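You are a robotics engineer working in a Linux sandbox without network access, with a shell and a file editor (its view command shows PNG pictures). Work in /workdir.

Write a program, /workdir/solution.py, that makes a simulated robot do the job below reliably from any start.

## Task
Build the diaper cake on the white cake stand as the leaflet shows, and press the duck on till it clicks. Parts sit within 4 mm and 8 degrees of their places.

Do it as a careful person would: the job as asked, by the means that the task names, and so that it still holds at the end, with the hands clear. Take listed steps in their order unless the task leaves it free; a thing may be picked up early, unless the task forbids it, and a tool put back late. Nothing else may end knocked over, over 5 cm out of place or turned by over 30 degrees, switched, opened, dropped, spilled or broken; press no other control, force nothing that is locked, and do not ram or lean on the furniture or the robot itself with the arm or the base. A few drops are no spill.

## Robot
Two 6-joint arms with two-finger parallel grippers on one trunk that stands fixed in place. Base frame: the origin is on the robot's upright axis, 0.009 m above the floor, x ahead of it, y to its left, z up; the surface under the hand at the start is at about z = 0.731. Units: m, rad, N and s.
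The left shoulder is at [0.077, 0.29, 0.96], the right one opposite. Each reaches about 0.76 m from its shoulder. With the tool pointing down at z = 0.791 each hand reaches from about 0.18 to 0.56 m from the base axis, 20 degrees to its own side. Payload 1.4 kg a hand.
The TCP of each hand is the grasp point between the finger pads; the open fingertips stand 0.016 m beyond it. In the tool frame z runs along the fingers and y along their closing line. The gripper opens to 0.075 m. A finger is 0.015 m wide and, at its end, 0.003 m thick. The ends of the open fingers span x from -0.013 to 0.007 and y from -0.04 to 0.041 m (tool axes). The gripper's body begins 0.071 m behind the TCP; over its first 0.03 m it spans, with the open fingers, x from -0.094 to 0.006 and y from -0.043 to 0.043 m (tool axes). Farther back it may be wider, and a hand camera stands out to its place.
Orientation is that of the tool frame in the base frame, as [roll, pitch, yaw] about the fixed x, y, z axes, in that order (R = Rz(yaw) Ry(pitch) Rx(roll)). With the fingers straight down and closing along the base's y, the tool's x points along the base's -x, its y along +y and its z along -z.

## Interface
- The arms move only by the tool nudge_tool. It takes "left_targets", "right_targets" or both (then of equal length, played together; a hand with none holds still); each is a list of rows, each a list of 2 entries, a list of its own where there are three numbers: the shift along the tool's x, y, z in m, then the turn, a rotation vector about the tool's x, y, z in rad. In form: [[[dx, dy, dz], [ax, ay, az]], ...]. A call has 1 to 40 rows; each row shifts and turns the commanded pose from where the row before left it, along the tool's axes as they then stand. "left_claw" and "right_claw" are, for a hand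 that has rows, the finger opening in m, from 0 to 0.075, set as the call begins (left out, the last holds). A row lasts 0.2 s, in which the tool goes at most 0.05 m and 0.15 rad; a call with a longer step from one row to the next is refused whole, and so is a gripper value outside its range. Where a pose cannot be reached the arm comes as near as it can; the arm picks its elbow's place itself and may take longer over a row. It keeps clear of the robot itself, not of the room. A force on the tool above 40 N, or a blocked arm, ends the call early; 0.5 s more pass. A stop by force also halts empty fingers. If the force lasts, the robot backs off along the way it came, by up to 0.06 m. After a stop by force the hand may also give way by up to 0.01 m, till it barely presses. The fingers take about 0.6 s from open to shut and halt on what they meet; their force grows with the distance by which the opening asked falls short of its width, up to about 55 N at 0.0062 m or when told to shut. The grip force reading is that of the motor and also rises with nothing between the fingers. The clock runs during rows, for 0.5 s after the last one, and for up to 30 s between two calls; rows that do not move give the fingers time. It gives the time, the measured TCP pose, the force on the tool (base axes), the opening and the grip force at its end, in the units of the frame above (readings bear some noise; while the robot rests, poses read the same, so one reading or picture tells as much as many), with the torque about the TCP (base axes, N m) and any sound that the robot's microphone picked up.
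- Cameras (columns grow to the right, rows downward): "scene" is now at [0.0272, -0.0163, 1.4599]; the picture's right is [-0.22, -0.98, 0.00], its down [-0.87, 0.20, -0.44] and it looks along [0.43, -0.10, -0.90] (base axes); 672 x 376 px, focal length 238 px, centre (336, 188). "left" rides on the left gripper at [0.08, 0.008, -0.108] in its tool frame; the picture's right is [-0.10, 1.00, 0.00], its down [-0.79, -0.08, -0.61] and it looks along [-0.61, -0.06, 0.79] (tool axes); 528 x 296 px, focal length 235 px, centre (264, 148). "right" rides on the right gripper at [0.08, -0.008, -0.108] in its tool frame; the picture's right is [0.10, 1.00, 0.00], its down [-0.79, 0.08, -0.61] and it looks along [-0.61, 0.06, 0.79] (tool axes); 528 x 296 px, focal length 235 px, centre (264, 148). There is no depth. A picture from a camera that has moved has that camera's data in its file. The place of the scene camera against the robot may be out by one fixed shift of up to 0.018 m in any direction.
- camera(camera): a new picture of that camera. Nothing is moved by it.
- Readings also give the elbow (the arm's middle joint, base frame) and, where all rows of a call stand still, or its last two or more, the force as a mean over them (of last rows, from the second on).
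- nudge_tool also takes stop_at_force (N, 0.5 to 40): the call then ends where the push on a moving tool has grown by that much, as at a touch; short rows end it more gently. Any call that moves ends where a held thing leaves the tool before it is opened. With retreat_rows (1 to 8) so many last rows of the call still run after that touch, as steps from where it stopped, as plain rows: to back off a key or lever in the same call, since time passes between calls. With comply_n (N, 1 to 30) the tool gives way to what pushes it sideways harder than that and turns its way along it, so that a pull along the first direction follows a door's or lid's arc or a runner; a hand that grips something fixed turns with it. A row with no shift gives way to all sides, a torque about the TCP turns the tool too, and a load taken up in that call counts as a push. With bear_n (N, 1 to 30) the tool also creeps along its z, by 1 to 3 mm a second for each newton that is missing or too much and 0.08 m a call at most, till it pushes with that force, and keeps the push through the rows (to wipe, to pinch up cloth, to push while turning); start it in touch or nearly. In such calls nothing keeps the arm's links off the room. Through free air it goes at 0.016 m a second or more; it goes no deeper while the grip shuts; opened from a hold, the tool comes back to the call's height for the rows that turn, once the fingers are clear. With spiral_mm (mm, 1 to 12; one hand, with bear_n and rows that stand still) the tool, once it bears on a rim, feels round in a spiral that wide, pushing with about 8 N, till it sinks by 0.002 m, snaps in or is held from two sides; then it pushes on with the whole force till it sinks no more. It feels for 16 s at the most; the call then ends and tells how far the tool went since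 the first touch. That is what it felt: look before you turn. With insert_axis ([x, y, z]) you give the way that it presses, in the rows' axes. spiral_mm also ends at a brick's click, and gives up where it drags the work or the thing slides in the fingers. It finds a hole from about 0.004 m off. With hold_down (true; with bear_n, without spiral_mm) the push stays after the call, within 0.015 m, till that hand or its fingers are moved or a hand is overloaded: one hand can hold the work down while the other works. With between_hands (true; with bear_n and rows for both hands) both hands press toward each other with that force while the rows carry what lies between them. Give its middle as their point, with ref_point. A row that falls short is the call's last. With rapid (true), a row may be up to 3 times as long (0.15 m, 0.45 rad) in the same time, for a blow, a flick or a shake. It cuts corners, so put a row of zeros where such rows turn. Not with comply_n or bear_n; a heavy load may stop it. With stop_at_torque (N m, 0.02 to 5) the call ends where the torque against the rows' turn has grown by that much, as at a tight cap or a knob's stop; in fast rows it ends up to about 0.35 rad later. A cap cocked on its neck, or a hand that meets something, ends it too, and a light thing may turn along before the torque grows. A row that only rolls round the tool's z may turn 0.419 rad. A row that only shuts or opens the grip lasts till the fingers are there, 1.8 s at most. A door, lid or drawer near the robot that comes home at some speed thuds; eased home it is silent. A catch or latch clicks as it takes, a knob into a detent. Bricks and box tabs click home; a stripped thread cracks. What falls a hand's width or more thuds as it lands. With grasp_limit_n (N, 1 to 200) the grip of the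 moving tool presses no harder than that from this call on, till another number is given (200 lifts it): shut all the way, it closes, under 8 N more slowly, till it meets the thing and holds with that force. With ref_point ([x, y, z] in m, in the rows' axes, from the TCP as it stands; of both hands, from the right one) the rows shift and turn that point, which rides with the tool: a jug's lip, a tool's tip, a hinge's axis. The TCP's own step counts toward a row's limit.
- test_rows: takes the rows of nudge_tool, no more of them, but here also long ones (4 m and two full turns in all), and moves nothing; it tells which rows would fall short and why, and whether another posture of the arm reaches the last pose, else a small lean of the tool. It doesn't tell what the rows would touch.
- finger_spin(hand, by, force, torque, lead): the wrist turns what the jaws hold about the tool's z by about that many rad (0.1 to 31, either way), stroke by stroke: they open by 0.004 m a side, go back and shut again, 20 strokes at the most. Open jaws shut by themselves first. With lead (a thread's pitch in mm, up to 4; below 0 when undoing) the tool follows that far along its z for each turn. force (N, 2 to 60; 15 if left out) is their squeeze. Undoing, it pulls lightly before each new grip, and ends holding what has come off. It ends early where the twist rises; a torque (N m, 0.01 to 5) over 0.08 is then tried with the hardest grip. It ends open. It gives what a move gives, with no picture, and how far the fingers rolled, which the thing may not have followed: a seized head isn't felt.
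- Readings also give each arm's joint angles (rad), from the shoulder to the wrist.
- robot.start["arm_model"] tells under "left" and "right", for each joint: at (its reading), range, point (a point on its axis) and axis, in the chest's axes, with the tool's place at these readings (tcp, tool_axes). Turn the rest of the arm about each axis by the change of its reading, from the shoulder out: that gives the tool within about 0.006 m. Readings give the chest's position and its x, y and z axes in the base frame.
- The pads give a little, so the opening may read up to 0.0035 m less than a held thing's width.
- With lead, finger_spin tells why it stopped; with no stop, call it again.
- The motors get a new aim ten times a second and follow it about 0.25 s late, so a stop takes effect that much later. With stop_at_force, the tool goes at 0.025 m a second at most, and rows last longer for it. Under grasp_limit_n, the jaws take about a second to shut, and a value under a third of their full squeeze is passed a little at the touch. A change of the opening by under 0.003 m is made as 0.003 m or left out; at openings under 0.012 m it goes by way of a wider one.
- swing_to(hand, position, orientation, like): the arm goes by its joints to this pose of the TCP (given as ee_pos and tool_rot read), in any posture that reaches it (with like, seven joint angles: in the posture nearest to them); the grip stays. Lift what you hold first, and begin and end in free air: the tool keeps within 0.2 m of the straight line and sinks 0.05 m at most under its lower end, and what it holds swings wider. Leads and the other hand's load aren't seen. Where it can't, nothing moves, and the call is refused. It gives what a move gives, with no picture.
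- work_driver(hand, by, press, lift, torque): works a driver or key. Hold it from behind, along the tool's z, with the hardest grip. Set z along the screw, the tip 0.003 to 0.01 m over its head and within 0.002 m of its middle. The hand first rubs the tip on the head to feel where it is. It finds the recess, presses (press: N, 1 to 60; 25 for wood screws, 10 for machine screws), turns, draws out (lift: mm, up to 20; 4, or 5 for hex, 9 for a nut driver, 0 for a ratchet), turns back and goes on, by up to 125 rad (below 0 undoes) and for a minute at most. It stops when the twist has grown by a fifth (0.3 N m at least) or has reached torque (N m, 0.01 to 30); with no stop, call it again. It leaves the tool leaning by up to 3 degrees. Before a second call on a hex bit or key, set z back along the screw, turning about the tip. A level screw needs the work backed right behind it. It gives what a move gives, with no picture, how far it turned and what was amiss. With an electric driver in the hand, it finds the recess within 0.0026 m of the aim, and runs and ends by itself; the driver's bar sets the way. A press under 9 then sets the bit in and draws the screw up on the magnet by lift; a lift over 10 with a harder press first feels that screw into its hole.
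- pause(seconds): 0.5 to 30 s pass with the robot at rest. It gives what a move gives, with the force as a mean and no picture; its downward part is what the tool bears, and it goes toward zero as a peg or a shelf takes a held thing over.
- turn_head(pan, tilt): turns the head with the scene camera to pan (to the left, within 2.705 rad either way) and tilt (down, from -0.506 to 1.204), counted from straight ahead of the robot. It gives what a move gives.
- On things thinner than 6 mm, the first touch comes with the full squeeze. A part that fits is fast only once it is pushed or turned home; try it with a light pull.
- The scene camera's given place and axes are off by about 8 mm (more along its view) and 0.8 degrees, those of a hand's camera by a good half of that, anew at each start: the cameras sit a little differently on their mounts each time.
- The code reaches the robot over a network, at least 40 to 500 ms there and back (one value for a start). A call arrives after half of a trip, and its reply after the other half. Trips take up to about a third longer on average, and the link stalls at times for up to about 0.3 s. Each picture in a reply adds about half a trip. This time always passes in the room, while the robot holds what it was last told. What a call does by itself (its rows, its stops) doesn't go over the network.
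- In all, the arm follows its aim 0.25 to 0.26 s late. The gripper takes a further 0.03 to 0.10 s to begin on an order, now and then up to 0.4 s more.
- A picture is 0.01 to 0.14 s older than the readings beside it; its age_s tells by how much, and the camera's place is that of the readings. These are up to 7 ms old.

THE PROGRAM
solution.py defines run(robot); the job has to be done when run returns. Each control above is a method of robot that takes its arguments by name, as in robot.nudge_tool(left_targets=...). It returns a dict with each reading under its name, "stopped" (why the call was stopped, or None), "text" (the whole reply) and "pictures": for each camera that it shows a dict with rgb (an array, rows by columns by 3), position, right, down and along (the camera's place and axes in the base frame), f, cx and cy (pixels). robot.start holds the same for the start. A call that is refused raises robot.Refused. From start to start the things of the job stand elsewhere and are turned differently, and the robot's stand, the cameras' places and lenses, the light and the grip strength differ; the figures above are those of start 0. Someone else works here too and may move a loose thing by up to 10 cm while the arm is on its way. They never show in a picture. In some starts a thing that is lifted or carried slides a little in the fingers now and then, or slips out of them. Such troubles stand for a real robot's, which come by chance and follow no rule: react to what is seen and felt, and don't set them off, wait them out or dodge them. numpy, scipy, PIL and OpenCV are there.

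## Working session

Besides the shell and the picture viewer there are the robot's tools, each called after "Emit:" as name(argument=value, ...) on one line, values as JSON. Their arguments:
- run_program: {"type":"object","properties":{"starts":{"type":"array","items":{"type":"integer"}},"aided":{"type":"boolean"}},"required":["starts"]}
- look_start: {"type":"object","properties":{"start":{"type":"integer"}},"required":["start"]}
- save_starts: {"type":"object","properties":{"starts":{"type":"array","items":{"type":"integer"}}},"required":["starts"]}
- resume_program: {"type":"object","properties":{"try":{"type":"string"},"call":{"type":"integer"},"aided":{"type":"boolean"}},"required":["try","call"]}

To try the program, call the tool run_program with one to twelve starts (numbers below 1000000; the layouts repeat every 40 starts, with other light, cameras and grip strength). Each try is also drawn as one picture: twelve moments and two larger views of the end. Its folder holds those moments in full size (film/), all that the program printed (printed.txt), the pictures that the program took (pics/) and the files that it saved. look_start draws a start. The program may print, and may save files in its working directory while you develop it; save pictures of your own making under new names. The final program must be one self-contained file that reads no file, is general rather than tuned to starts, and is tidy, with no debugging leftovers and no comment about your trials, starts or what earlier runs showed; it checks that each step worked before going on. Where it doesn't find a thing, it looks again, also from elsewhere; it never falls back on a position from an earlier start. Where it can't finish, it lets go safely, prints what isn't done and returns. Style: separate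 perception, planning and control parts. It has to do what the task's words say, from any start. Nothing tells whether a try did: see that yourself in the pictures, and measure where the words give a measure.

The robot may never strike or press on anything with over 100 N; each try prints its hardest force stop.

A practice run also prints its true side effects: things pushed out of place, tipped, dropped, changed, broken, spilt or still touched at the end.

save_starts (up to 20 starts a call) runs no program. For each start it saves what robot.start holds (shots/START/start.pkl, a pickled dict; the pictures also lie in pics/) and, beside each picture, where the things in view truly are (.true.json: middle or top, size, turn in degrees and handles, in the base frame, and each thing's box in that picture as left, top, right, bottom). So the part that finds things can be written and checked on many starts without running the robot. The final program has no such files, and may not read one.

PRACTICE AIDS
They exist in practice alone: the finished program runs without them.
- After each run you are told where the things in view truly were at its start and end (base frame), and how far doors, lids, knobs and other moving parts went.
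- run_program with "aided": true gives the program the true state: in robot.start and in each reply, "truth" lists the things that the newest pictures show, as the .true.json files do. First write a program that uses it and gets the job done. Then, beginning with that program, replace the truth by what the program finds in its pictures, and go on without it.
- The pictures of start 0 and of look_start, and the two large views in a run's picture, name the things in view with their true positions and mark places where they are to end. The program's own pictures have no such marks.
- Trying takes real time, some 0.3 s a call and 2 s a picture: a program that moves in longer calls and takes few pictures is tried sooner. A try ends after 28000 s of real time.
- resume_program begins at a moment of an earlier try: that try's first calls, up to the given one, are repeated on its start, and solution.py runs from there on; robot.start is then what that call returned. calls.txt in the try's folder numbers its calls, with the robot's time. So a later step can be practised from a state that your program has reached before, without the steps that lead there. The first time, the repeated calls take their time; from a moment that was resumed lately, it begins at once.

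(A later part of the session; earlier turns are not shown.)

```bash
cd /workdir && ls && wc -l src/*.py && cat src/p5_job.py
```

```text
aim.py
bowdata.py
bowdata2.py
build.py
core.py
dbg.py
duckdata.py
e1.py
e2.py
e3.py
e4.py
e5.py
e6.py
e7.py
e8.py
e9.py
ed.py
lg.py
lib1.py
mock.py
mont.py
mounts.pkl
old
ov.py
pics
runs
score.py
shots
solution.py
src
src_v1
src_v2
start0
t_body.py
t_body2.py
t_bow.py
t_bow0.py
t_bow2.py
t_cal.py
t_col.py
t_det.py
t_det2.py
t_dg.py
t_dim.py
t_dist.py
t_duck.py
t_duck2.py
t_el.py
t_est.py
t_jam.py
t_k.py
t_last.py
t_p.py
t_plan.py
t_res.py
t_ring.py
t_seat.py
t_slot.py
t_take.py
tab2.py
tools.py
tr.sh
tt.py
v
vis1.py
zd.py
zz.py
   259 src/p0_model.py
   543 src/p1_see.py
   325 src/p2_world.py
   447 src/p3_plan.py
   181 src/p4_control.py
   422 src/p5_job.py
  2177 total


# ======================================================================================
# The job
# ======================================================================================

IN_HAND = np.array([.0008, .0005, .0008, .015, .015, .015])  # how a part shifts as the fingers shut
MOST_SETBACKS = 14


class Builder:
    def __init__(self, robot):
        self.world = World(robot)
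        self.arms = {side: Arm(self.world, side) for side in SIDES}
        self.seats, self.finished = None, []

    def other(self, arm):
        return next(other for other in self.arms.values() if other is not arm)

    # ---- Getting to know the scene ----

    def measure_hands(self):
        """Finds each hand camera's mount from pictures of the fingers, shut and open."""
        for side, arm in self.arms.items():
            arm.follow([[arm.model.joints[0], .1, 1.6, 1.3, 0, 0]], claw=0, rest=3)
            shots = [(self.world.picture(side), arm.model.gap)]
            arm.send([], claw=WIDE_OPEN, rest=4)
            arm.model.mount = fit_mount(arm.model.mount, shots + [(self.world.picture(side), arm.model.gap)])
            arm.follow([park_joints(side)])

    def calibrate(self, arm):
        """Finds the arm's errors from two looks at the table."""
        swing, sign = heading(self.world.stand.middle - arm.model.shoulder[:3, 3]), SIDES[arm.side]
        for joints in ([swing + sign * .25, .1, 1.55, 1.45, 0, 0], [swing + sign * .7, .3, 1.4, 1.45, 0, sign * 1.1]):
            arm.check(arm.follow([joints], rest=1))
            self.world.look(arm.side)
        arm.park()

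    def view_from(self, arm, target, **wishes):
        """Brings the arm's camera to look at the target. Tells whether that could be done."""
        return any(arm.travel(joints, claw=WIDE_OPEN, rest=1)
                   for joints in itertools.islice(viewpoints(self.world, arm.model, target, **wishes), 4))

    def park(self):
        for arm in sorted(self.arms.values(), key=lambda arm: -arm.model.tool[Z, 3]):
            try:
                arm.park()
            except Failed:
                self.other(arm).park()
                arm.glide(shift(z=.04) @ arm.model.tool, free=False)
                arm.park()

    def take_stock(self):
        """Clears and empties the hands, and finds everything on the table anew."""
        world = self.world
        if world.room:
            self.park()
        hunches = world.survey()
        for arm in self.arms.values():
            if arm.load:
                self.set_aside(arm, arm.load)
                arm.park()
            if not arm.model.calibrated and world.stand in world.parts:
                self.calibrate(arm)
        for x, y in hunches + list(grid([.58, .33], [-.48, -.16, .16, .48])):
            if world.missing:
                arm = self.arms['left' if y > 0 else 'right']
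                self.other(arm).park()
                if self.view_from(arm, (x, y, 0), height=75 * DEG, distance=.32):
                    world.search(world.look(arm.side))
        if world.stand in world.missing:
            raise Failed('the cake stand is not to be seen')

    def look_at(self, part, side, height):
        """A close view of the part from about this compass direction and elevation, or None."""
        eye = part.middle + circle(.15, 0, side)
        arm = min(self.arms.values(), key=lambda arm: length(eye - arm.model.shoulder[:3, 3]))
        self.other(arm).park()
        if self.view_from(arm, part.middle + circle(.4 * part.kind.radius, 0, side), side=side, height=height, distance=.21):
            return self.confirm(arm.side, part)
        return None

    def find_bow(self, ring):
        """Looks down on a ring from several sides until its bow stands out. A bow that is not
        seen at all is taken to be on the far side."""
        world, evidence = self.world, np.zeros(len(BOW_TURNS))
        bows = heading(ring.pose[:3, X]) + BOW + BOW_TURNS
        near = heading(-ring.middle)
        belief = -(wrap(BOW_TURNS) / (2 * DEG)).clip(-7, 7) ** 2 if ring.oriented else -3 * np.cos(bows - near)
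        for blind, aside in np.array([(70, 50), (-70, -50), (0, 20), (130, 65), (-130, -25), (180, 35), (35, 0)]) * DEG:
            side, bow = near + blind, bows[(evidence + belief).argmax()]
            if ring.oriented or evidence.max() > 8:
                side = bow + np.copysign(1, wrap(near - bow)) * aside
            view = self.look_at(ring, side, 63 * DEG)
            if view:
                evidence += bow_evidence(view, (ring.kind, ring.pose), world.shapes())
            rivals = abs(wrap(BOW_TURNS - BOW_TURNS[evidence.argmax()])) > 4.5 * DEG
            if evidence.max() > max(60, evidence[rivals].max() + 20):
                break
        best = (np.maximum(evidence, 0) + belief).argmax()
        ring.anchor = ring.anchor @ turn(Z, BOW_TURNS[best])
        ring.oriented |= evidence[best] > 15

    def confirm(self, camera, part):
        """Looks, and makes sure that this part and all others in sight are still where they were."""
        view = self.world.look(camera, part)
        gone = self.world.gone(view)
        edges, share = view.support[part]
        if camera != 'scene' and edges > 40 and share < .3:
            gone.append(part)
        for each in gone:
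            each.lose()
        if gone:
            raise Failed(f'the {gone[0].kind.name} is no longer where it was')
        return view

    def choose_seats(self):
        world, stand = self.world, self.world.stand
        if not world.of(DUCK):
            raise Failed('the duck is not to be seen')
        stand.anchor = shift(*stand.anchor[:3, 3])
        self.seats = cake_seats(stand, choose_phase(world))

    # ---- Moving one part ----

    def pick(self, arm, part, grasp):
        world, grip, opening = self.world, GRIPS[part.kind], opening_for(part)
        self.other(arm).park()
        if not arm.travel(arm.model.solve(pre_grasp(part.pose @ grasp)), claw=opening if part.seat else WIDE_OPEN, rest=1):
            arm.model.setbacks.append(arm.model.solve(part.pose @ grasp))
            raise Failed(f'there is no way to the {part.kind.name}')
        part.loosen(part.doubt / 10)
        for camera in ('scene', arm.side):
            self.confirm(camera, part)
        tool = arm.model.nearest(part.pose @ grasp, (0, 0, .007))
        arm.glide(shift(z=.028) @ tool, claw=opening)
        arm.settle(shift(z=.028) @ tool, .15 * (opening - grip.width))
        arm.glide(tool, free=False)
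        if arm.miss(tool)[Z] > .007:
            raise arm.setback(f'the fingers did not get round the {part.kind.name}')
        if not part.seat:
            arm.settle(tool, .0015, upright_weight=1)
        arm.grip(0, grip.force)
        if not grip.held[0] < arm.model.gap < grip.held[1]:
            arm.grip(opening)
            raise arm.setback(f'the {part.kind.name} is not between the fingers')
        local, seat = inverse(arm.model.tool) @ part.pose, part.seat
        centred = arm.model.tool @ shift(y=-(local @ grasp)[Y, 3]) @ local
        part.put(centred, all_ways(.002, .08) if part.kind is DUCK else IN_HAND * (1 + (part.kind in RINGS)), arm.model)
        part.seat, part.lost_at, part.inspected = None, None, False
        arm.glide(shift(z=max(.03, seat.approach[Z] if seat else 0)) @ arm.model.tool, free=False)
        world.look(arm.side, part)

    def place(self, arm, part, seat):
        world = self.world
        spins = turn(Z, TURNS if part.kind in ROLLS else np.zeros(1))
        costs = seat.rate(Space(world, arm.model), spins @ inverse(part.local), -.002)
        if not np.isfinite(costs).any():
            raise arm.setback(f'the {part.kind.name} cannot be set down as it is held')
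        release, spin = np.unravel_index(costs.argmin(), costs.shape)

        def tool_at(*offset):
            pose = shift(*offset) @ seat.pose @ RELEASES[release][0] @ spins[spin]
            return arm.model.nearest(pose @ inverse(part.local), part.local[:3, 3])

        if not arm.travel(arm.model.solve(tool_at(*seat.approach)), rest=1):
            arm.model.setbacks.append(arm.model.solve(tool_at(0, 0, 0)))
            raise Failed(f'there is no way to the place of the {part.kind.name}')
        cameras = [arm.side]
        if seat.stand:
            helper = self.other(arm)
            if part.kind is DUCK:
                wishes = dict(target=seat.pose[:3, 3] + [0, 0, .008], height=12 * DEG, distance=.2)
            else:
                wishes = dict(target=seat.pose[:3, 3] + [0, 0, min(seat.hover, .055) + .025], height=48 * DEG)
            helps = self.view_from(helper, work=[tool_at(*seat.approach), tool_at(0, 0, 0)], **wishes)
            cameras.append(helper.side if helps else 'scene')
            world.loosen_cake(.001)
            self.confirm('scene', world.stand)
        self.watch(part, cameras)
        try:
            self.insert(arm, part, seat, tool_at, cameras)
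        except Slipped:
            part.put(seat.pose)
        except Failed:
            if not world.clicked:
                for offset in ((0, 0, seat.hover), seat.approach):
                    arm.glide(tool_at(*offset), free=False)
                raise
        self.release(arm, part, seat, cameras)

    def watch(self, part, cameras):
        part.loosen(IN_HAND / 2)
        for camera in cameras:
            self.world.look(camera, part)

    def insert(self, arm, part, seat, tool_at, cameras):
        """Lowers the held part into its seat, and begins again if it catches or arrives askew."""
        pegged = part.kind in PEGGED
        for attempt in range(4):
            arm.glide(tool_at(0, 0, seat.hover), .012, rest=1)
            if seat.stand:
                self.watch(part, cameras)
            arm.settle(tool_at(0, 0, seat.hover), seat.precision, part.local[:3, 3])
            short = arm.lower(tool_at(0, 0, seat.hover), seat.hover)
            if not seat.stand:
                return
            if short > .003 and pegged and not self.world.clicked and arm.feel_round():
                height = part.pose[Z, 3] - seat.pose[Z, 3] + .004
                short = arm.lower(tool_at(0, 0, height), height)
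            self.world.loosen_cake(.001 if short < .004 else .003, .0005)
            high = .006 + .003 * attempt if part.kind in ROLLS else .004
            if short < high or self.world.clicked:
                self.watch(part, cameras)
                off = arm.miss(tool_at(0, 0, 0), part.local[:3, 3])
                centred = pegged or length(off[:2]) < seat.precision + .001 * (1 + attempt)
                if off[Z] < high and centred or self.world.clicked:
                    return
        raise arm.setback(f'the {part.kind.name} does not go down into its place')

    def release(self, arm, part, seat, cameras):
        """Opens the fingers as far as there is room, draws back and sees how the part has come to rest."""
        world, grip = self.world, GRIPS[part.kind]
        space = Space(world, arm.model, without=[part])
        way_up = arm.model.solve(shift(z=np.array([0, .015, .03])) @ arm.model.tool)
        spare = np.arange(.003, .0121, .001)
        room = np.array([space.clearance(way_up, grip.width + 2 * each).min() for each in spare])
        level = turn(Z, heading((part.pose @ inverse(seat.pose))[:3, X])) @ seat.pose
        part.seat = seat if seat.stand else None
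        level[:3, 3] = np.r_[(seat if part.seat and part.kind in PEGGED else part).pose[:2, 3], seat.pose[Z, 3]]
        part.put(level)
        part.loosen(part.doubt / 5 + on_table(.001))
        part.placings += bool(seat.stand)
        arm.grip(grip.width + 2 * spare[np.argmax(np.minimum(spare, 2 * room + .002))])
        arm.glide(shift(z=.025) @ arm.model.tool, .004)
        arm.glide(pre_grasp(shift(z=-.025) @ arm.model.tool), rest=1)
        world.loosen_cake(.0005, .0005)
        edges, shares = np.transpose([world.look(camera, part).support[part] for camera in cameras])
        if seat.pose[Z, Z] < -.8 or edges.sum() > 30 and (shares * (edges >= 10)).max() < .35:
            part.lose()
            raise Failed(f'the {part.kind.name} has not stayed as it was let go')

    def set_aside(self, arm, part):
        """Sets a held part down on a free spot of the table."""
        space, spots = Space(self.world, arm.model), Transfers(self.world, part).free_spots()
        if not spots:
            raise Failed(f'there is no room for the {part.kind.name} on the table')
        rests = turn(Z, TURNS) @ resting(part)
        costs = np.array([Seat(part.kind, shift(*spot)).rate(space, rests @ inverse(part.local), -.002)[0] for spot in spots])
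        spot, way = np.unravel_index(costs.argmin(), costs.shape)
        self.place(arm, part, Seat(part.kind, shift(*spots[spot]) @ rests[way]))

    def draw_nearer(self, part):
        """Rakes a part that is too far to grasp toward the robot. Tells whether there was a way."""
        cost, side, tool, stroke = plan_rake(self.world, part)
        arm, middle = self.arms[side], part.middle
        self.other(arm).park()
        if not np.isfinite(cost) or not arm.travel(arm.model.solve(shift(z=.04) @ tool), claw=0, rest=1):
            return False
        self.confirm(side, part)
        tool = shift(*part.middle - middle) @ tool
        arm.settle(shift(z=.04) @ tool, .002)
        low = shift(z=0 if part.kind in RINGS else -.018) @ tool
        arm.glide(low, .004, free=False)
        arm.glide(shift(*stroke) @ low, .003, start=low, free=False)
        arm.glide(shift(*-stroke / 8 + [0, 0, .05]) @ arm.model.tool, free=False)
        part.put(shift(*stroke / 2) @ part.pose)
        arm.park()
        part.lose()
        self.take_stock()
        return True

    def move(self, parts, seats):
        """Makes the first move of the best way of bringing one of the parts to one of the seats.
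        Tells whether there was a way."""
        options = [Transfers(self.world, part) for part in parts]
        for directly in (len(parts) > 1, False):
            plans = [(*option.plan(seats, directly), option.part) for option in options]
            cost, side, grasp, target, part = min(plans, key=lambda plan: plan[0])
            if np.isfinite(cost):
                self.pick(self.arms[side], part, grasp)
                self.place(self.arms[side], part, target)
                return True
        return False

    # ---- The leaflet's steps ----

    def turn_round(self, ring):
        """Brings a ring whose bow is hidden nearer, and turns it. Tells whether there was a way."""
        spots = sorted(Transfers(self.world, ring).free_spots(), key=lambda spot: length(spot - [.33, 0]))
        turns = turn(Z, heading(ring.pose[:3, X]) + np.array([90, 135, -135, -90]) * DEG)
        return bool(spots) and self.move([ring], [Seat(ring.kind, shift(*spot) @ each) for spot in spots[:3] for each in turns])

    def turn_over(self, duck):
        """Lays the duck on its other side. Tells whether there was a way."""
        room, poses = self.world.room, turn(Z, TURNS[::3]) @ resting(duck, DUCK_TOPPLING)
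        seats = [Seat(DUCK, shift(*spot) @ pose) for spot in Transfers(self.world, duck).free_spots()
                 if room.inland[room.cells(np.r_[spot, 0])[:2]] > .1 for pose in poses]
        return bool(seats) and self.move([duck], seats)

    def fill(self, kind, seats):
        """Fills the seats of one step, and sets anew what does not sit well."""
        world = self.world
        for count in range(4 * len(seats) + 10):
            if len(world.of(kind)) < kind.count and all(part.seat for part in world.of(kind)):
                self.take_stock()
            seated = [part for part in world.of(kind) if part.seat]
            loose = [part for part in world.of(kind) if not part.seat]
            for part in seated + loose:
                if not part.inspected:
                    self.inspect(part)
            if count < 2 and any(not part.oriented and self.turn_round(part) for part in loose):
                continue
            astray = [part for part in seated if part.seat.misfit(part) > min(.5 + .12 * part.placings, 1)]
            if not world.clicked and any(self.move([part], [part.seat]) for part in astray):
                continue
            if len(seated) == len(seats):
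                return
            if not loose:
                raise Failed(f'a {kind.name} is not to be seen')
            order = ring_order(world, seats)[1] if kind in ROLLS else [0]
            if not (any(self.move(loose, [seats[i]]) for i in order) or any(map(self.draw_nearer, loose))
                    or kind is DUCK and self.turn_over(loose[0])):
                raise Failed(f'no hand can bring the {kind.name} to its place')
        raise Failed(f'the {kind.name} does not stay in its place')

    def inspect(self, part):
        """Finds out which way a part faces, where that matters."""
        if part.kind in RINGS:
            self.find_bow(part)
        if part.kind is BAND and part.seat:
            self.follow_band(part)
        if part.kind is DUCK and part.seat:
            part.loosen(on_table(0, .12))
            for height, aside in ((50, 0), (70, 180)):
                side = heading(part.pose[:3, X]) + aside * DEG
                self.look_at(part, side, height * DEG)
        part.inspected = True

    def follow_band(self, band):
        """The stand is round, so the band's bow sets the cake's front: the plan is turned to it."""
        stand, off = self.world.stand, heading((inverse(band.seat.pose) @ band.pose)[:3, X])
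        if abs(off) < ALLOWED_TURN / 2:
            stand.anchor = stand.anchor @ turn(Z, off)

    def press_duck(self):
        """Lays the shut fingers across the duck's back and presses until it clicks."""
        world, duck = self.world, self.world.of(DUCK)[0]
        cost, side, press = plan_press(world, duck.pose)
        arm, helper = self.arms[side], self.other(self.arms[side])
        above = shift(z=.035) @ duck.pose @ press
        helper.park()
        if not np.isfinite(cost) or not arm.travel(arm.model.solve(above), rest=1):
            raise Failed('there is no way to press on the duck')
        arm.grip(0)
        helps = self.view_from(helper, duck.pose[:3, 3], height=25 * DEG, work=[above, duck.pose @ press])
        cameras = [side, helper.side if helps else 'scene']
        for camera in cameras:
            self.confirm(camera, duck)
        above = shift(z=.024) @ duck.pose @ press
        arm.glide(above)
        arm.settle(above, .001, BLADE)
        if arm.lower(above, .027) < .012:
            arm.push_down(BLADE, np.arange(5, 36, 3))
        arm.glide(shift(z=.035) @ arm.model.tool, free=False, rest=1)
        world.loosen_cake(.002)
        duck.loosen([0, 0, .003, 0, 0, .05])
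        if not world.clicked:
            for camera in cameras:
                self.confirm(camera, duck)
            raise arm.setback('the duck has not clicked')

    def work(self):
        """Goes on from wherever the job stands."""
        if not self.world.clicked:
            self.take_stock()
            if not self.seats:
                self.choose_seats()
            for kind, seats in self.seats.items():
                if kind not in self.finished or kind is DUCK:
                    self.fill(kind, seats)
                    self.finished.append(kind)
        if not self.world.clicked:
            self.press_duck()
        self.park()

    def let_go(self):
        """Sets down what the hands hold, and clears them."""
        for arm in self.arms.values():
            if arm.load:
                self.other(arm).park()
                self.set_aside(arm, arm.load)
        self.park()

    def undone(self):
        """What the cake still lacks."""
        for kind in (BAND, DIAPER, TIER, TERRY, DUCK):
            placed = sum(bool(part.seat) and part.oriented and part.seat.misfit(part) <= 1 for part in self.world.of(kind))
            if placed < kind.count:
                yield f'{kind.name}: {kind.count - placed} of {kind.count} not in place'
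        if not self.world.clicked:
            yield 'the duck has not clicked'

    def persist(self, action, tries):
        """Tries the action again after each setback. Tells whether it came to its end."""
        for _ in range(tries):
            try:
                action()
                return True
            except (Failed, self.world.robot.Refused) as failure:
                print('Setback:', failure)
        return False

    def build(self):
        if not (self.persist(self.measure_hands, 2) and self.persist(self.work, MOST_SETBACKS)):
            self.persist(self.let_go, 3)
        undone = list(self.undone())
        print('Not done: ' + '; '.join(undone) if undone else 'The cake is built and the duck has clicked.')


def run(robot):
    Builder(robot).build()
```

```bash
cd /workdir && cat src/p3_plan.py
```

```text
# ======================================================================================
# Planning: clearances, paths, viewpoints, grasps and the order of moves
# ======================================================================================

TURNS = round_angles(36)  # the ways round in which grasps and set-downs are tried
TRAVEL_MARGIN = 0.022
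TRAVEL_FLOOR = 0.088  # no loose thing on the table is taller


def park_joints(side):
    return np.array([1.05 * SIDES[side], -.4, 1.9, 1.1, 0, 0])


def part_balls(kind):
    """A carried part as balls in its own frame."""
    if kind in RINGS:
        rim = np.vstack([circle(kind.radius - .006, z, round_angles(24)) for z in (.008, .036)])
        floor = np.vstack([circle(radius, .008, round_angles(12)) for radius in (.02, .038)])
        centres = np.vstack([rim, floor])
        return np.c_[centres, np.full(len(centres), .01)]
    if kind is DUCK:
        return np.array([[0, 0, .011, .016], [0, 0, .038, .033]])
    return ball_row((0, 0, .017), (0, 0, .068), .023, 4)


class Space:
    """The room that one arm has, as things stand."""

    def __init__(self, world, model, without=(), with_other_arm=False, with_load=False):
        self.model, self.room = model, world.room
        self.shapes = [(part.kind, part.pose) for part in world.parts
                       if part not in without and part.holder is not model]
        self.other = np.zeros((0, 4))
        if with_other_arm:
            self.other = coarse_balls(next(arm for arm in world.arms.values() if arm is not model))
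        self.load = [np.c_[carry(part.local, balls[:, :3]), balls[:, 3]] for part in world.parts
                     if with_load and part.holder is model for balls in [part_balls(part.kind)]]

    def balls(self, joints, gap):
        hand = np.vstack(hand_pieces(self.model.gap if gap is None else gap))
        hand[:, 3] += np.interp(hand[:, Z], (-.07, -.005), (.003, 0))  # less sure away from the tips
        groups = list(LINK_BALLS.items()) + [(6, np.vstack([hand] + self.load))]
        frames = self.model.frames(joints).astype(np.float32)
        return (np.hstack([carry(frames[:, i], balls[:, :3].astype(np.float32)) for i, balls in groups]),
                np.concatenate([balls[:, 3] for _, balls in groups]).astype(np.float32))

    def clearance(self, joints, gap=None, floor=0.0, enough=0.04):
        """The least distance between the arm and anything else, for each row of joint angles."""
        if len(joints) > 1500:
            return np.concatenate([self.clearance(half, gap, floor, enough) for half in np.array_split(joints, 2)])
        centres, radii = self.balls(joints, gap)
        least = np.minimum((np.minimum(centres[..., Z] - floor, self.room.distance(centres) - .004) - radii).min(1), enough)
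        low, high = (centres - radii[:, None]).min(1), (centres + radii[:, None]).max(1)
        hand = slice(sum(map(len, LINK_BALLS.values())), None)
        near = np.flatnonzero(centres[:, hand, X].min(1) < .24)
        if len(near):
            upper_arm = carry(inverse(self.model.frames(joints[near])[:, 1]), centres[near, hand])
            upper_arm[..., Z] -= upper_arm[..., Z].clip(0, LINKS[1, Z, 3])
            own = np.minimum(body_distance(centres[near, hand]), length(upper_arm) - .05) - radii[hand]
            least[near] = np.minimum(least[near], own.min(1))
        fore = slice(len(LINK_BALLS[1]), hand.start)
        least = np.minimum(least, (body_distance(centres[:, fore]) - radii[fore] - .005).min(1))
        for kind, pose in self.shapes:
            corners = carry(pose, grid([-1, 1], [-1, 1], [0, 1]) * [kind.radius, kind.radius, kind.height])
            near = np.flatnonzero((np.maximum(corners.min(0) - high, low - corners.max(0)) < least[:, None]).all(1))
            if len(near):
                local = carry(inverse(pose).astype(np.float32), centres[near])
                least[near] = np.minimum(least[near], (kind.distance(local) - radii).min(1))
        for ball in self.other.astype(np.float32):
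            near = np.flatnonzero((np.maximum(ball[:3] - high, low - ball[:3]) < least[:, None] + ball[3]).all(1))
            if len(near):
                least[near] = np.minimum(least[near], (length(centres[near] - ball[:3]) - radii).min(1) - ball[3])
        return np.where(joint_room(joints) > -.04, least, -1)

    def way_out(self, joints):
        """Short straight moves from a tight place to where the arm can travel. A load is taken away
        from the table's edge before it is lifted high."""
        steps = np.vstack([[0, 0, .03], circle(.018, .026, round_angles(8)), circle(.022, .004, round_angles(8))])
        path = [joints]
        for _ in range(12):
            here, above_floor = (self.clearance(path[-1][None], floor=floor)[0] for floor in (0, TRAVEL_FLOOR))
            if above_floor >= TRAVEL_MARGIN:
                break
            tools = shift(*steps.T) @ self.model.frames(path[-1])[6]
            ends = self.model.solve(tools)
            middles, clear = self.clearance((ends + path[-1]) / 2), self.clearance(ends)
            safe = (joint_room(ends) > 0) & (np.minimum(middles, clear) > min(here - .0007, .012))
            if not safe.any():
                break
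            brink = np.maximum(.14 - self.room.inland[self.room.cells(tools[:, :3, 3])[:2]], 0) * (len(path) < 6)
            gain = clear + 2 * self.clearance(ends, floor=TRAVEL_FLOOR) + .3 * steps[:, Z] - 20 * len(self.load) * brink ** 2
            path.append(ends[np.where(safe, gain, -9).argmax()])
        return path

    def path(self, goal):
        """Corners of a free path from where the arm is to the goal, or None."""
        if self.clearance(goal[None])[0] < -.002:
            return None
        first, last = self.way_out(self.model.joints), self.way_out(goal)
        ends = np.array([first[-1], last[-1]])
        floor = min(TRAVEL_FLOOR, min(self.clearance(ends, floor=1.0)) + 1.0 - TRAVEL_MARGIN)
        margin = min(TRAVEL_MARGIN, min(self.clearance(ends, floor=floor))) - .003
        if margin < .002:
            return None

        def free(a, b):
            count = int(abs(a - b) @ [.6, .6, .45, .3, .2, .1] / .02) + 2
            return self.clearance(np.linspace(a, b, count), floor=floor, enough=.03).min() >= margin

        if free(*ends):
            return first[1:] + last[::-1]
        random = np.random.default_rng(0)
        mix = random.dirichlet([1, 1, .6], 240) @ np.vstack([ends, np.r_[ends[:, 0].mean(), -.3, 1.4, 1, 0, 0]])
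        nodes = mix + random.normal(size=mix.shape) * random.uniform(.05, .45, (len(mix), 1))
        nodes = np.vstack([ends, nodes[(joint_room(nodes) > .05) & (self.clearance(nodes, floor=floor) > .03)]])
        costs = length((nodes[:, None] - nodes) * [1, 1, .8, .5, .4, .25]) + .1
        costs[0, 1] = costs[1, 0] = 0
        checked = set()
        for _ in range(400):
            before = csgraph.dijkstra(costs, indices=1, return_predecessors=True)[1]
            if before[0] < 0:
                break
            route = [0]
            while route[-1] != 1:
                route.append(before[route[-1]])
            for a, b in zip(route, route[1:]):
                if (a, b) not in checked and not free(nodes[a], nodes[b]):
                    costs[a, b] = costs[b, a] = 0
                    break
                checked.add((a, b))
            else:
                return first[1:] + list(nodes[route[1:-1]]) + last[::-1]
        return None

    def rate(self, tools, gap, tightest=0.001):
        """The cost of passing through the tool poses along the first axis; infinite if it can't be."""
        joints = self.model.solve(tools)
        room = joint_room(joints).min(0)
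        able = room > .015
        clear = np.full(room.shape, -1.0)
        clear[able] = 0.012
        for stage in joints[::-1]:
            if able.any():
                clear[able] = np.minimum(clear[able], self.clearance(stage[able], gap, enough=.012))
                able &= clear > tightest
        cost = (2 * np.exp(-abs(room) / .12) + 8 * np.exp(-abs(room) / .03) + 4 * np.exp(-abs(clear - tightest) / .003)
                + .12 * np.sum(joints[-1][..., 4:] ** 2, -1)
                + sum(3 * np.exp(-(length(joints[-1] - setback) / .3) ** 2) for setback in self.model.setbacks))
        return np.where(able, cost, np.inf)


def coarse_balls(model, joints=None):
    """An arm as a few large balls in the world."""
    frames = model.frames(model.joints if joints is None else joints)
    hand = np.array([[-.01, -.03, -.01, .034], [-.01, .03, -.01, .034], [-.02, 0, -.065, .07],
                     [-.06, 0, -.08, .062], [.07, 0, -.118, .036], [-.044, 0, -.165, .055]])
    return np.vstack([np.c_[carry(frames[i], balls[:, :3]), balls[:, 3] + .012]
                      for i, balls in [(6, hand)] + list(LINK_BALLS.items())])


def viewpoints(world, model, target, side=None, height=50 * DEG, distance=0.24, work=()):
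    """Joint angles, best first, from which the hand camera sees the target point. side is the wanted
    compass direction from the target; work, tool poses of the other arm to see past and keep off."""
    target = np.asarray(target)
    compass, slope, far, aside, over = grid(round_angles(24), np.arange(3, 90, 12) * DEG, np.arange(.17, .5, .05),
                                            [-.4, 0, .4], [.1, .3]).T
    eyes = target + circle(far * np.cos(slope), far * np.sin(slope), compass)
    level = np.arctan2(-model.mount[X, Z], model.mount[Z, Z])
    tools = (shift(*eyes.T) @ pointing(compass + np.pi + aside / np.maximum(np.cos(slope), .3), np.pi / 2 - slope + over - level)
             @ shift(*-model.mount[:3, 3]))
    joints = model.solve(tools)
    cost = (((slope - height) / .4) ** 2 + (np.log(far / distance) / .35) ** 2 + abs(aside) * np.where(over < .2, 8, 2.5)
            + np.exp(-joint_room(joints) / .15) + .12 * length(joints - model.joints))
    if side is not None:
        cost += (wrap(compass - side) / .5) ** 2
    order = np.flatnonzero(joint_room(joints) > .04)
    space = Space(world, model, with_load=True)
    worker = next(arm for arm in world.arms.values() if arm is not model)
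    for tool in work:
        space.other = np.vstack([space.other, coarse_balls(worker, worker.solve(tool))])
        balls, sights = np.vstack(worker.pieces(worker.solve(tool))), (eyes[order] - target) / far[order, None]
        along = np.clip(sights @ (balls[:, :3] - target).T, .005, far[order, None])
        beside = length(target + along[..., None] * sights[:, None] - balls[:, :3]) - balls[:, 3]
        cost[order] += 6 * np.clip(1 - beside / (.008 + .12 * along), 0, 1).max(1)
    order = order[np.argsort(cost[order])]
    for batch in np.array_split(order, len(order) // 100 + 1):
        yield from joints[batch][space.clearance(joints[batch], WIDE_OPEN, TRAVEL_FLOOR) > .03]


def bite(pitch, depth):
    """Tool pose, from the top of an upright thing, with the fingertips that far down it and centred."""
    corners = np.array([[.0072, 0, -.055], [.0072, 0, .014], [.0045, 0, .016], [-.009, 0, .0134], [-.057, 0, -.044]])
    rim = carry(pointing(0, pitch), np.vstack([np.linspace(a, b, 80) for a, b in zip(corners, corners[1:])]))
    height = -depth - rim[:, Z].min()
    sunk = rim[rim[:, Z] + height < 0, X]
    return shift(-(sunk.min() + sunk.max()) / 2, 0, height) @ pointing(0, pitch)


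def pinch(pitch):
    """Tool pose that has the middle of the pads at the origin."""
    return pointing(0, pitch) @ shift(.003, 0, -.007)


class Grip:
    """The grasps of a kind of part: tool poses in its frame and their costs, by family and way round."""

    def __init__(self, families, ways, width, opening, force, held):
        self.tools = turn(Z, TURNS) @ np.array([tool for tool, _ in families])[:, None]
        self.costs = np.array([cost for _, cost in families])[:, None] + np.where(ways, 0, np.inf)
        self.width, self.opening, self.force = width, opening, force
        self.held = held  # the least and the most that the opening reads with the part held


def make_grip(kind):
    if kind in ROLLS:
        families = [(shift(z=kind.height) @ tool, cost + .6 * pitch ** 2) for pitch in np.array([0, 15, 30, 45, 57, 67, 74]) * DEG
                    for tool, cost in ((shift(z=-.013) @ pinch(pitch), 0), (bite(pitch, .013), 1))]
        return Grip(families, TURNS >= 0, 2 * ROLL_RADIUS, .068, 15, (.025, .047))
    if kind in RINGS:
        families = [(shift(kind.tubes[-1][0] - .0014, 0, kind.height - .013) @ turn(Z, way) @ pinch(pitch), pitch ** 2)
                    for pitch in np.array([0, 15, 30, 42, 52, 60]) * DEG for way in (-90 * DEG, 90 * DEG)]
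        return Grip(families, abs(wrap(TURNS - BOW)) * kind.radius > .045, .005, .03, 25, (.001, .014))
    # The duck is held by chest and rump, with the finger's edge just under its tail.
    under_tail = {-150: .001, -135: .002, -120: .001, -105: 0, -90: 0, -75: 0, -60: .001, 70: -.011, 80: -.0095, 90: -.008,
                  100: -.0065, 110: -.0055, 120: -.005, 130: -.0045, 140: -.0045, 150: -.004, 160: -.004}
    families = [(shift(z=.03) @ turn(Z, -90 * DEG) @ pointing(0, pitch * DEG) @ shift(-contact, 0, -.0065),
                 (abs(contact + .003) / .0065) ** 4) for pitch, contact in under_tail.items()]
    # Held by head and socket, it can only be turned round on the table.
    families += [(inverse(DUCK_LYING) @ shift(.008, -.001, .016) @ turn(Z, way) @ pinch(pitch), 2)
                 for pitch in np.array([0, 20, 35, 42, 48]) * DEG for way in np.array([-5, 10, 25, 175, 190, 205]) * DEG]
    return Grip(families + [(mirrored(tool), cost) for tool, cost in families], TURNS == 0, .066, WIDE_OPEN, 20, (.03, .072))


def resting(part, duck_pose=DUCK_LYING):
    """How a part is set down on the table."""
    if part.kind is not DUCK:
        return np.eye(4)
    left_side_up = (-part.local[Z, Y] if part.holder else part.pose[Z, Y]) > -.2
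    return duck_pose if left_side_up else mirrored(duck_pose)


GRIPS = {kind: make_grip(kind) for kind in KINDS if kind is not STAND}
SET_DOWN_COST, HOPELESS = 6, 100
ALLOWED_SHIFT, ALLOWED_TURN = 0.004, 8 * DEG
DUCK_SEAT = 0.2002  # where the duck rests on the peg; it clicks home a millimetre lower
# Where the fingers lack room, a roll is let go higher up and leaning outward: poses in its seat, and costs.
RELEASES = [(shift(z=drop + .012) @ turn(Y, lean * DEG) @ shift(z=-.012), cost)
            for drop, lean, cost in ((.001, 0, 0), (.0015, 2, .5), (.005, 3, 1.5), (.012, 4, 3.5), (.015, 0, 4.5))]


class Seat:
    """A place for a part, on the table or in the stand's frame, and the way into it."""

    def __init__(self, kind, pose, approach=(0, 0, .04), hover=0.012, stand=None, precision=0.004):
        self.kind, self.local, self.stand = kind, pose, stand
        self.approach, self.hover, self.precision = np.array(approach), hover, precision

    @property
    def pose(self):
        return self.local if self.stand is None else self.stand.pose @ self.local

    def misfit(self, part):
        """How far the part is from here, as a share of what the task allows."""
        off = inverse(self.pose) @ part.pose
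        angle = np.arccos(min(off[Z, Z], 1)) if self.kind in ROLLS else length(rotation_vector(off))
        middle = np.array([[0, 0, self.kind.height / 2]])
        return max(length(carry(off, middle) - middle)[0] / ALLOWED_SHIFT, angle / ALLOWED_TURN)

    def rate(self, space, tools, tightest=0.001):
        """The cost of setting a part down here with these tool poses in its frame, by way of release."""
        releases = RELEASES if self.kind in ROLLS and self.stand else RELEASES[:1]
        gap, hover = GRIPS[self.kind].width + .006, np.array([0, 0, self.hover])
        way_in = [shift(*offset) @ self.pose @ tools for offset in (self.approach, (self.approach + hover) / 2, hover, hover / 2)]
        above = space.rate(np.array(way_in if self.stand else way_in[:1]), gap, tightest)
        costs = np.full((len(releases),) + above.shape, np.inf)
        able = np.isfinite(above)
        for cost, (release, extra) in zip(costs, releases):
            down = space.rate((self.pose @ release @ tools[able])[None], gap, tightest)
            cost[able] = np.maximum(above[able], down) + extra
            able &= cost > above + extra + .5
        return costs

    def grasp_costs(self, space):
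        """The cost of setting a part down here, for each of its kind's grasps."""
        costs = self.rate(space, GRIPS[self.kind].tools).min(0)
        return np.broadcast_to(costs.min(1, keepdims=True), costs.shape) if self.kind in ROLLS else costs


def cake_seats(stand, phase):
    """The leaflet's places, step by step, with the whole cake turned by phase on the round stand."""
    def on_axis(kind, z, hover):
        return [Seat(kind, shift(z=z) @ turn(Z, phase), (0, 0, PEG_TOP + .022 - z), hover, stand, .0006)]

    def in_ring(kind, z, radius, first):
        return [Seat(kind, turn(Z, angle) @ shift(radius, 0, z), circle(.02, .06, angle), .053, stand, .001)
                for angle in phase + first + round_angles(kind.count)]

    tier = DISC_TOP + ROLL_HEIGHT
    return {BAND: on_axis(BAND, PLATE_TOP, .016), DIAPER: in_ring(DIAPER, DISC_TOP, .0497, 90 * DEG),
            TIER: on_axis(TIER, tier, PEG_TOP + .005 - tier), TERRY: in_ring(TERRY, tier + TIER_FLOOR, .031, 45 * DEG),
            DUCK: on_axis(DUCK, DUCK_SEAT, PEG_TOP + .005 - DUCK_SEAT)}


def ring_order(world, seats):
    """The cost and the best order of the free seats of a ring of rolls: those set first hinder the hand."""
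    kind, count, foot = seats[0].kind, len(seats), shift(*seats[0].stand.pose[:3, 3])
    wall = (BAND, foot @ shift(z=PLATE_TOP)) if kind is DIAPER else (TIER, foot @ shift(z=DISC_TOP + ROLL_HEIGHT))
    loose = np.array([part.middle for part in world.of(kind) if not part.seat] or [world.stand.middle])
    free = frozenset(i for i in range(count) if all(part.seat is not seats[i] for part in world.parts))

    @functools.lru_cache(None)
    def grasp_costs(i, *taken):
        costs = []
        for model in world.arms.values():
            space = Space(world, model)
            space.shapes = [(STAND, foot), wall] + [(kind, seats[j].pose) for j in taken]
            beyond = np.mean(length(loose - model.shoulder[:3, 3]) > .68)
            costs.append(seats[i].rate(space, GRIPS[kind].tools).min(0) + GRIPS[kind].costs + SET_DOWN_COST * beyond ** 3)
        return np.array(costs)

    @functools.lru_cache(None)
    def best(left):
        """The cost and the order of filling these seats when all others are taken."""
        options = []
        for i in left:
            here = np.max([grasp_costs(i, j) for j in range(count) if j not in left] or [grasp_costs(i)], 0).min()
            cost, order = best(left - {i})
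            options.append((min(here, HOPELESS) + cost, (i,) + order))
        return min(options, default=(0, ()))

    return best(free)


def pre_grasp(tools):
    """Where the open hand waits and looks before it goes to these grasps."""
    return shift(z=.04) @ tools @ shift(z=-.018)


def opening_for(part):
    grip = GRIPS[part.kind]
    return min(grip.opening, grip.width + .009) if part.seat else grip.opening


BLADE = np.array([.0072, 0, -.002])  # the point on the shut fingers' edge that presses the duck
PRESSES = (shift(-.0115, 0, .0456) @ turn(Z, np.add.outer([-90, 90], np.arange(-20, 21, 10)).ravel() * DEG)
           @ pointing(0, np.array([[84], [90], [96]]) * DEG) @ shift(*-BLADE)).reshape(-1, 4, 4)


def plan_press(world, pose):
    """The cost, the arm and the tool pose in the duck's frame for pressing on the duck's back."""
    tools = pose @ PRESSES
    costs = np.array([Space(world, model, without=world.of(DUCK)).rate(np.array([shift(z=.035) @ tools, tools]), 0, .002)
                      for model in world.arms.values()]) + 10 * PRESSES[:, X, Z] ** 2 + 30 * PRESSES[:, Z, Z] ** 2
    arm, best = np.unravel_index(costs.argmin(), costs.shape)
    return costs.min(), list(world.arms)[arm], PRESSES[best]


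def plan_rake(world, part):
    """The cost, the arm, the first tool pose and the stroke for drawing a far part nearer with the
    shut fingertips, which reach into a ring and over anything else."""
    model = min(world.arms.values(), key=lambda model: length(part.middle - model.shoulder[:3, 3]))
    away = part.middle - model.shoulder[:3, 3]
    first = .02 - part.kind.radius if part.kind in RINGS else .004
    out, z, pitch, roll = grid(first + np.arange(0, .041, .005), np.arange(.02, .051, .002),
                               np.arange(40, 86, 4) * DEG, np.array([0, -50, 50, -90, 90]) * DEG).T
    tools = (shift(*part.middle[:2]) @ turn(Z, heading(away)) @ shift(out, 0, z) @ pointing(0, pitch)
             @ turn(Z, roll) @ shift(z=-.016))
    stroke = circle(-.08, 0, heading(away))
    costs = (Space(world, model).rate(np.array([shift(z=.04) @ tools, tools]), 0) + 400 * z + 2 * pitch
             + Space(world, model, without=[part]).rate(np.array([shift(*stroke / 2) @ tools, shift(*stroke) @ tools]), 0))
    costs += np.inf if length(away[:2]) < .55 else -100 * out * (part.kind not in RINGS)
    return costs.min(), model.side, tools[costs.argmin()], stroke


class Transfers:
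    """The ways to bring a part to a seat, if need be by setting it down and taking it anew."""

    def __init__(self, world, part, without=()):
        self.world, self.part, self.grip = world, part, GRIPS[part.kind]
        self.spaces = [Space(world, model, without=[part, *without]) for model in world.arms.values()]
        tools = part.pose @ self.grip.tools
        self.take = np.array([space.rate(np.array([pre_grasp(tools), tools]), opening_for(part), .0015)
                              for space in self.spaces]) + self.grip.costs + 20 * tools[..., Z, Y] ** 2

    def free_spots(self):
        """Places on the table, spread over the arms' easy reach, with room for the part."""
        room, kind = self.world.room, self.part.kind
        clear = room.free - .01
        for other, pose in self.spaces[0].shapes:
            middle = (pose @ shift(z=other.height / 2))[:2, 3]
            clear = np.minimum(clear, length(room.spots - middle) - (other.radius if pose[Z, Z] > .9 else other.size))
        spots, clear = room.spots[clear > kind.radius + .025], clear[clear > kind.radius + .025]
        chosen = [] if self.part.seat or self.part.holder else [self.part.middle[:2]]
        for wish in grid([.27, .38, .49], [0, -.12, .12, -.25, .25, -.4, .4]) if len(spots) else []:
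            spot = spots[np.argmin(length(spots - wish) - 2 * np.minimum(clear - kind.radius, .07))]
            if all(length(spot - other) > .05 for other in chosen):
                chosen.append(spot)
        return chosen

    def stops(self):
        """Seats on the table, and what each grasp of each arm costs there."""
        kind, rest, seats, costs = self.part.kind, resting(self.part), [], []
        for spot in self.free_spots():
            flat = Seat(kind, shift(*spot))
            tools = turn(Z, TURNS) @ rest @ self.grip.tools[:, :1]
            table = np.array([np.maximum(flat.rate(space, tools)[0],
                                         space.rate(flat.pose @ np.array([pre_grasp(tools), tools]), self.grip.opening, .003))
                              for space in self.spaces])
            for k, yaw in enumerate([0] if kind in ROLLS else TURNS):
                seats.append(Seat(kind, flat.pose @ turn(Z, yaw) @ rest))
                costs.append(table.min(-1, keepdims=True) if kind in ROLLS else np.roll(table, -k, -1))
        return seats, np.array(costs)

    def plan(self, goals, directly=False):
        """The whole cost of the best way to one of these seats, and its first move: arm, grasp and seat."""
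        leave = np.array([[seat.grasp_costs(space) for space in self.spaces] for seat in goals])
        targets, leave = np.array(goals)[leave.argmin(0)], leave.min(0)
        if not directly and (self.take + leave).min() > self.take.min() + leave.min() + SET_DOWN_COST:
            seats, stops = self.stops
            for _ in range(3 if seats else 0):
                onward = stops + (stops + self.grip.costs + leave).min((1, 2, 3), keepdims=True) + SET_DOWN_COST
                targets = np.where(onward.min(0) < leave, np.array(seats)[onward.argmin(0)], targets)
                leave = np.minimum(leave, onward.min(0))
        best = np.unravel_index((self.take + leave).argmin(), leave.shape)
        return (self.take + leave)[best], self.spaces[best[0]].model.side, self.grip.tools[best[1:]], targets[best]


def choose_phase(world):
    """The turn of the whole cake at and near which the duck and the rolls are easiest to set."""
    duck = Transfers(world, world.of(DUCK)[0], [part for part in world.parts if part is not world.stand])
    if not np.isfinite(duck.take).any():  # it will be drawn nearer
        duck.take = duck.stops[1].min(0, initial=np.inf) + duck.grip.costs

    def cost(kind, phase):
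        seats = cake_seats(world.stand, phase)[kind]
        if kind in ROLLS:
            return ring_order(world, seats)[0]
        return 3 * min(duck.plan(seats)[0] + plan_press(world, seats[0].pose)[0], HOPELESS)

    phases, costs = round_angles(360), 0
    for kind, count in ((DUCK, 36), (DIAPER, 10), (TERRY, 5)):
        samples = round_angles(count) / kind.count
        costs += np.interp(phases, samples, [cost(kind, each) for each in samples], period=2 * np.pi / kind.count)
    return phases[ndimage.gaussian_filter1d(costs, 3, mode='wrap').argmin()]
```

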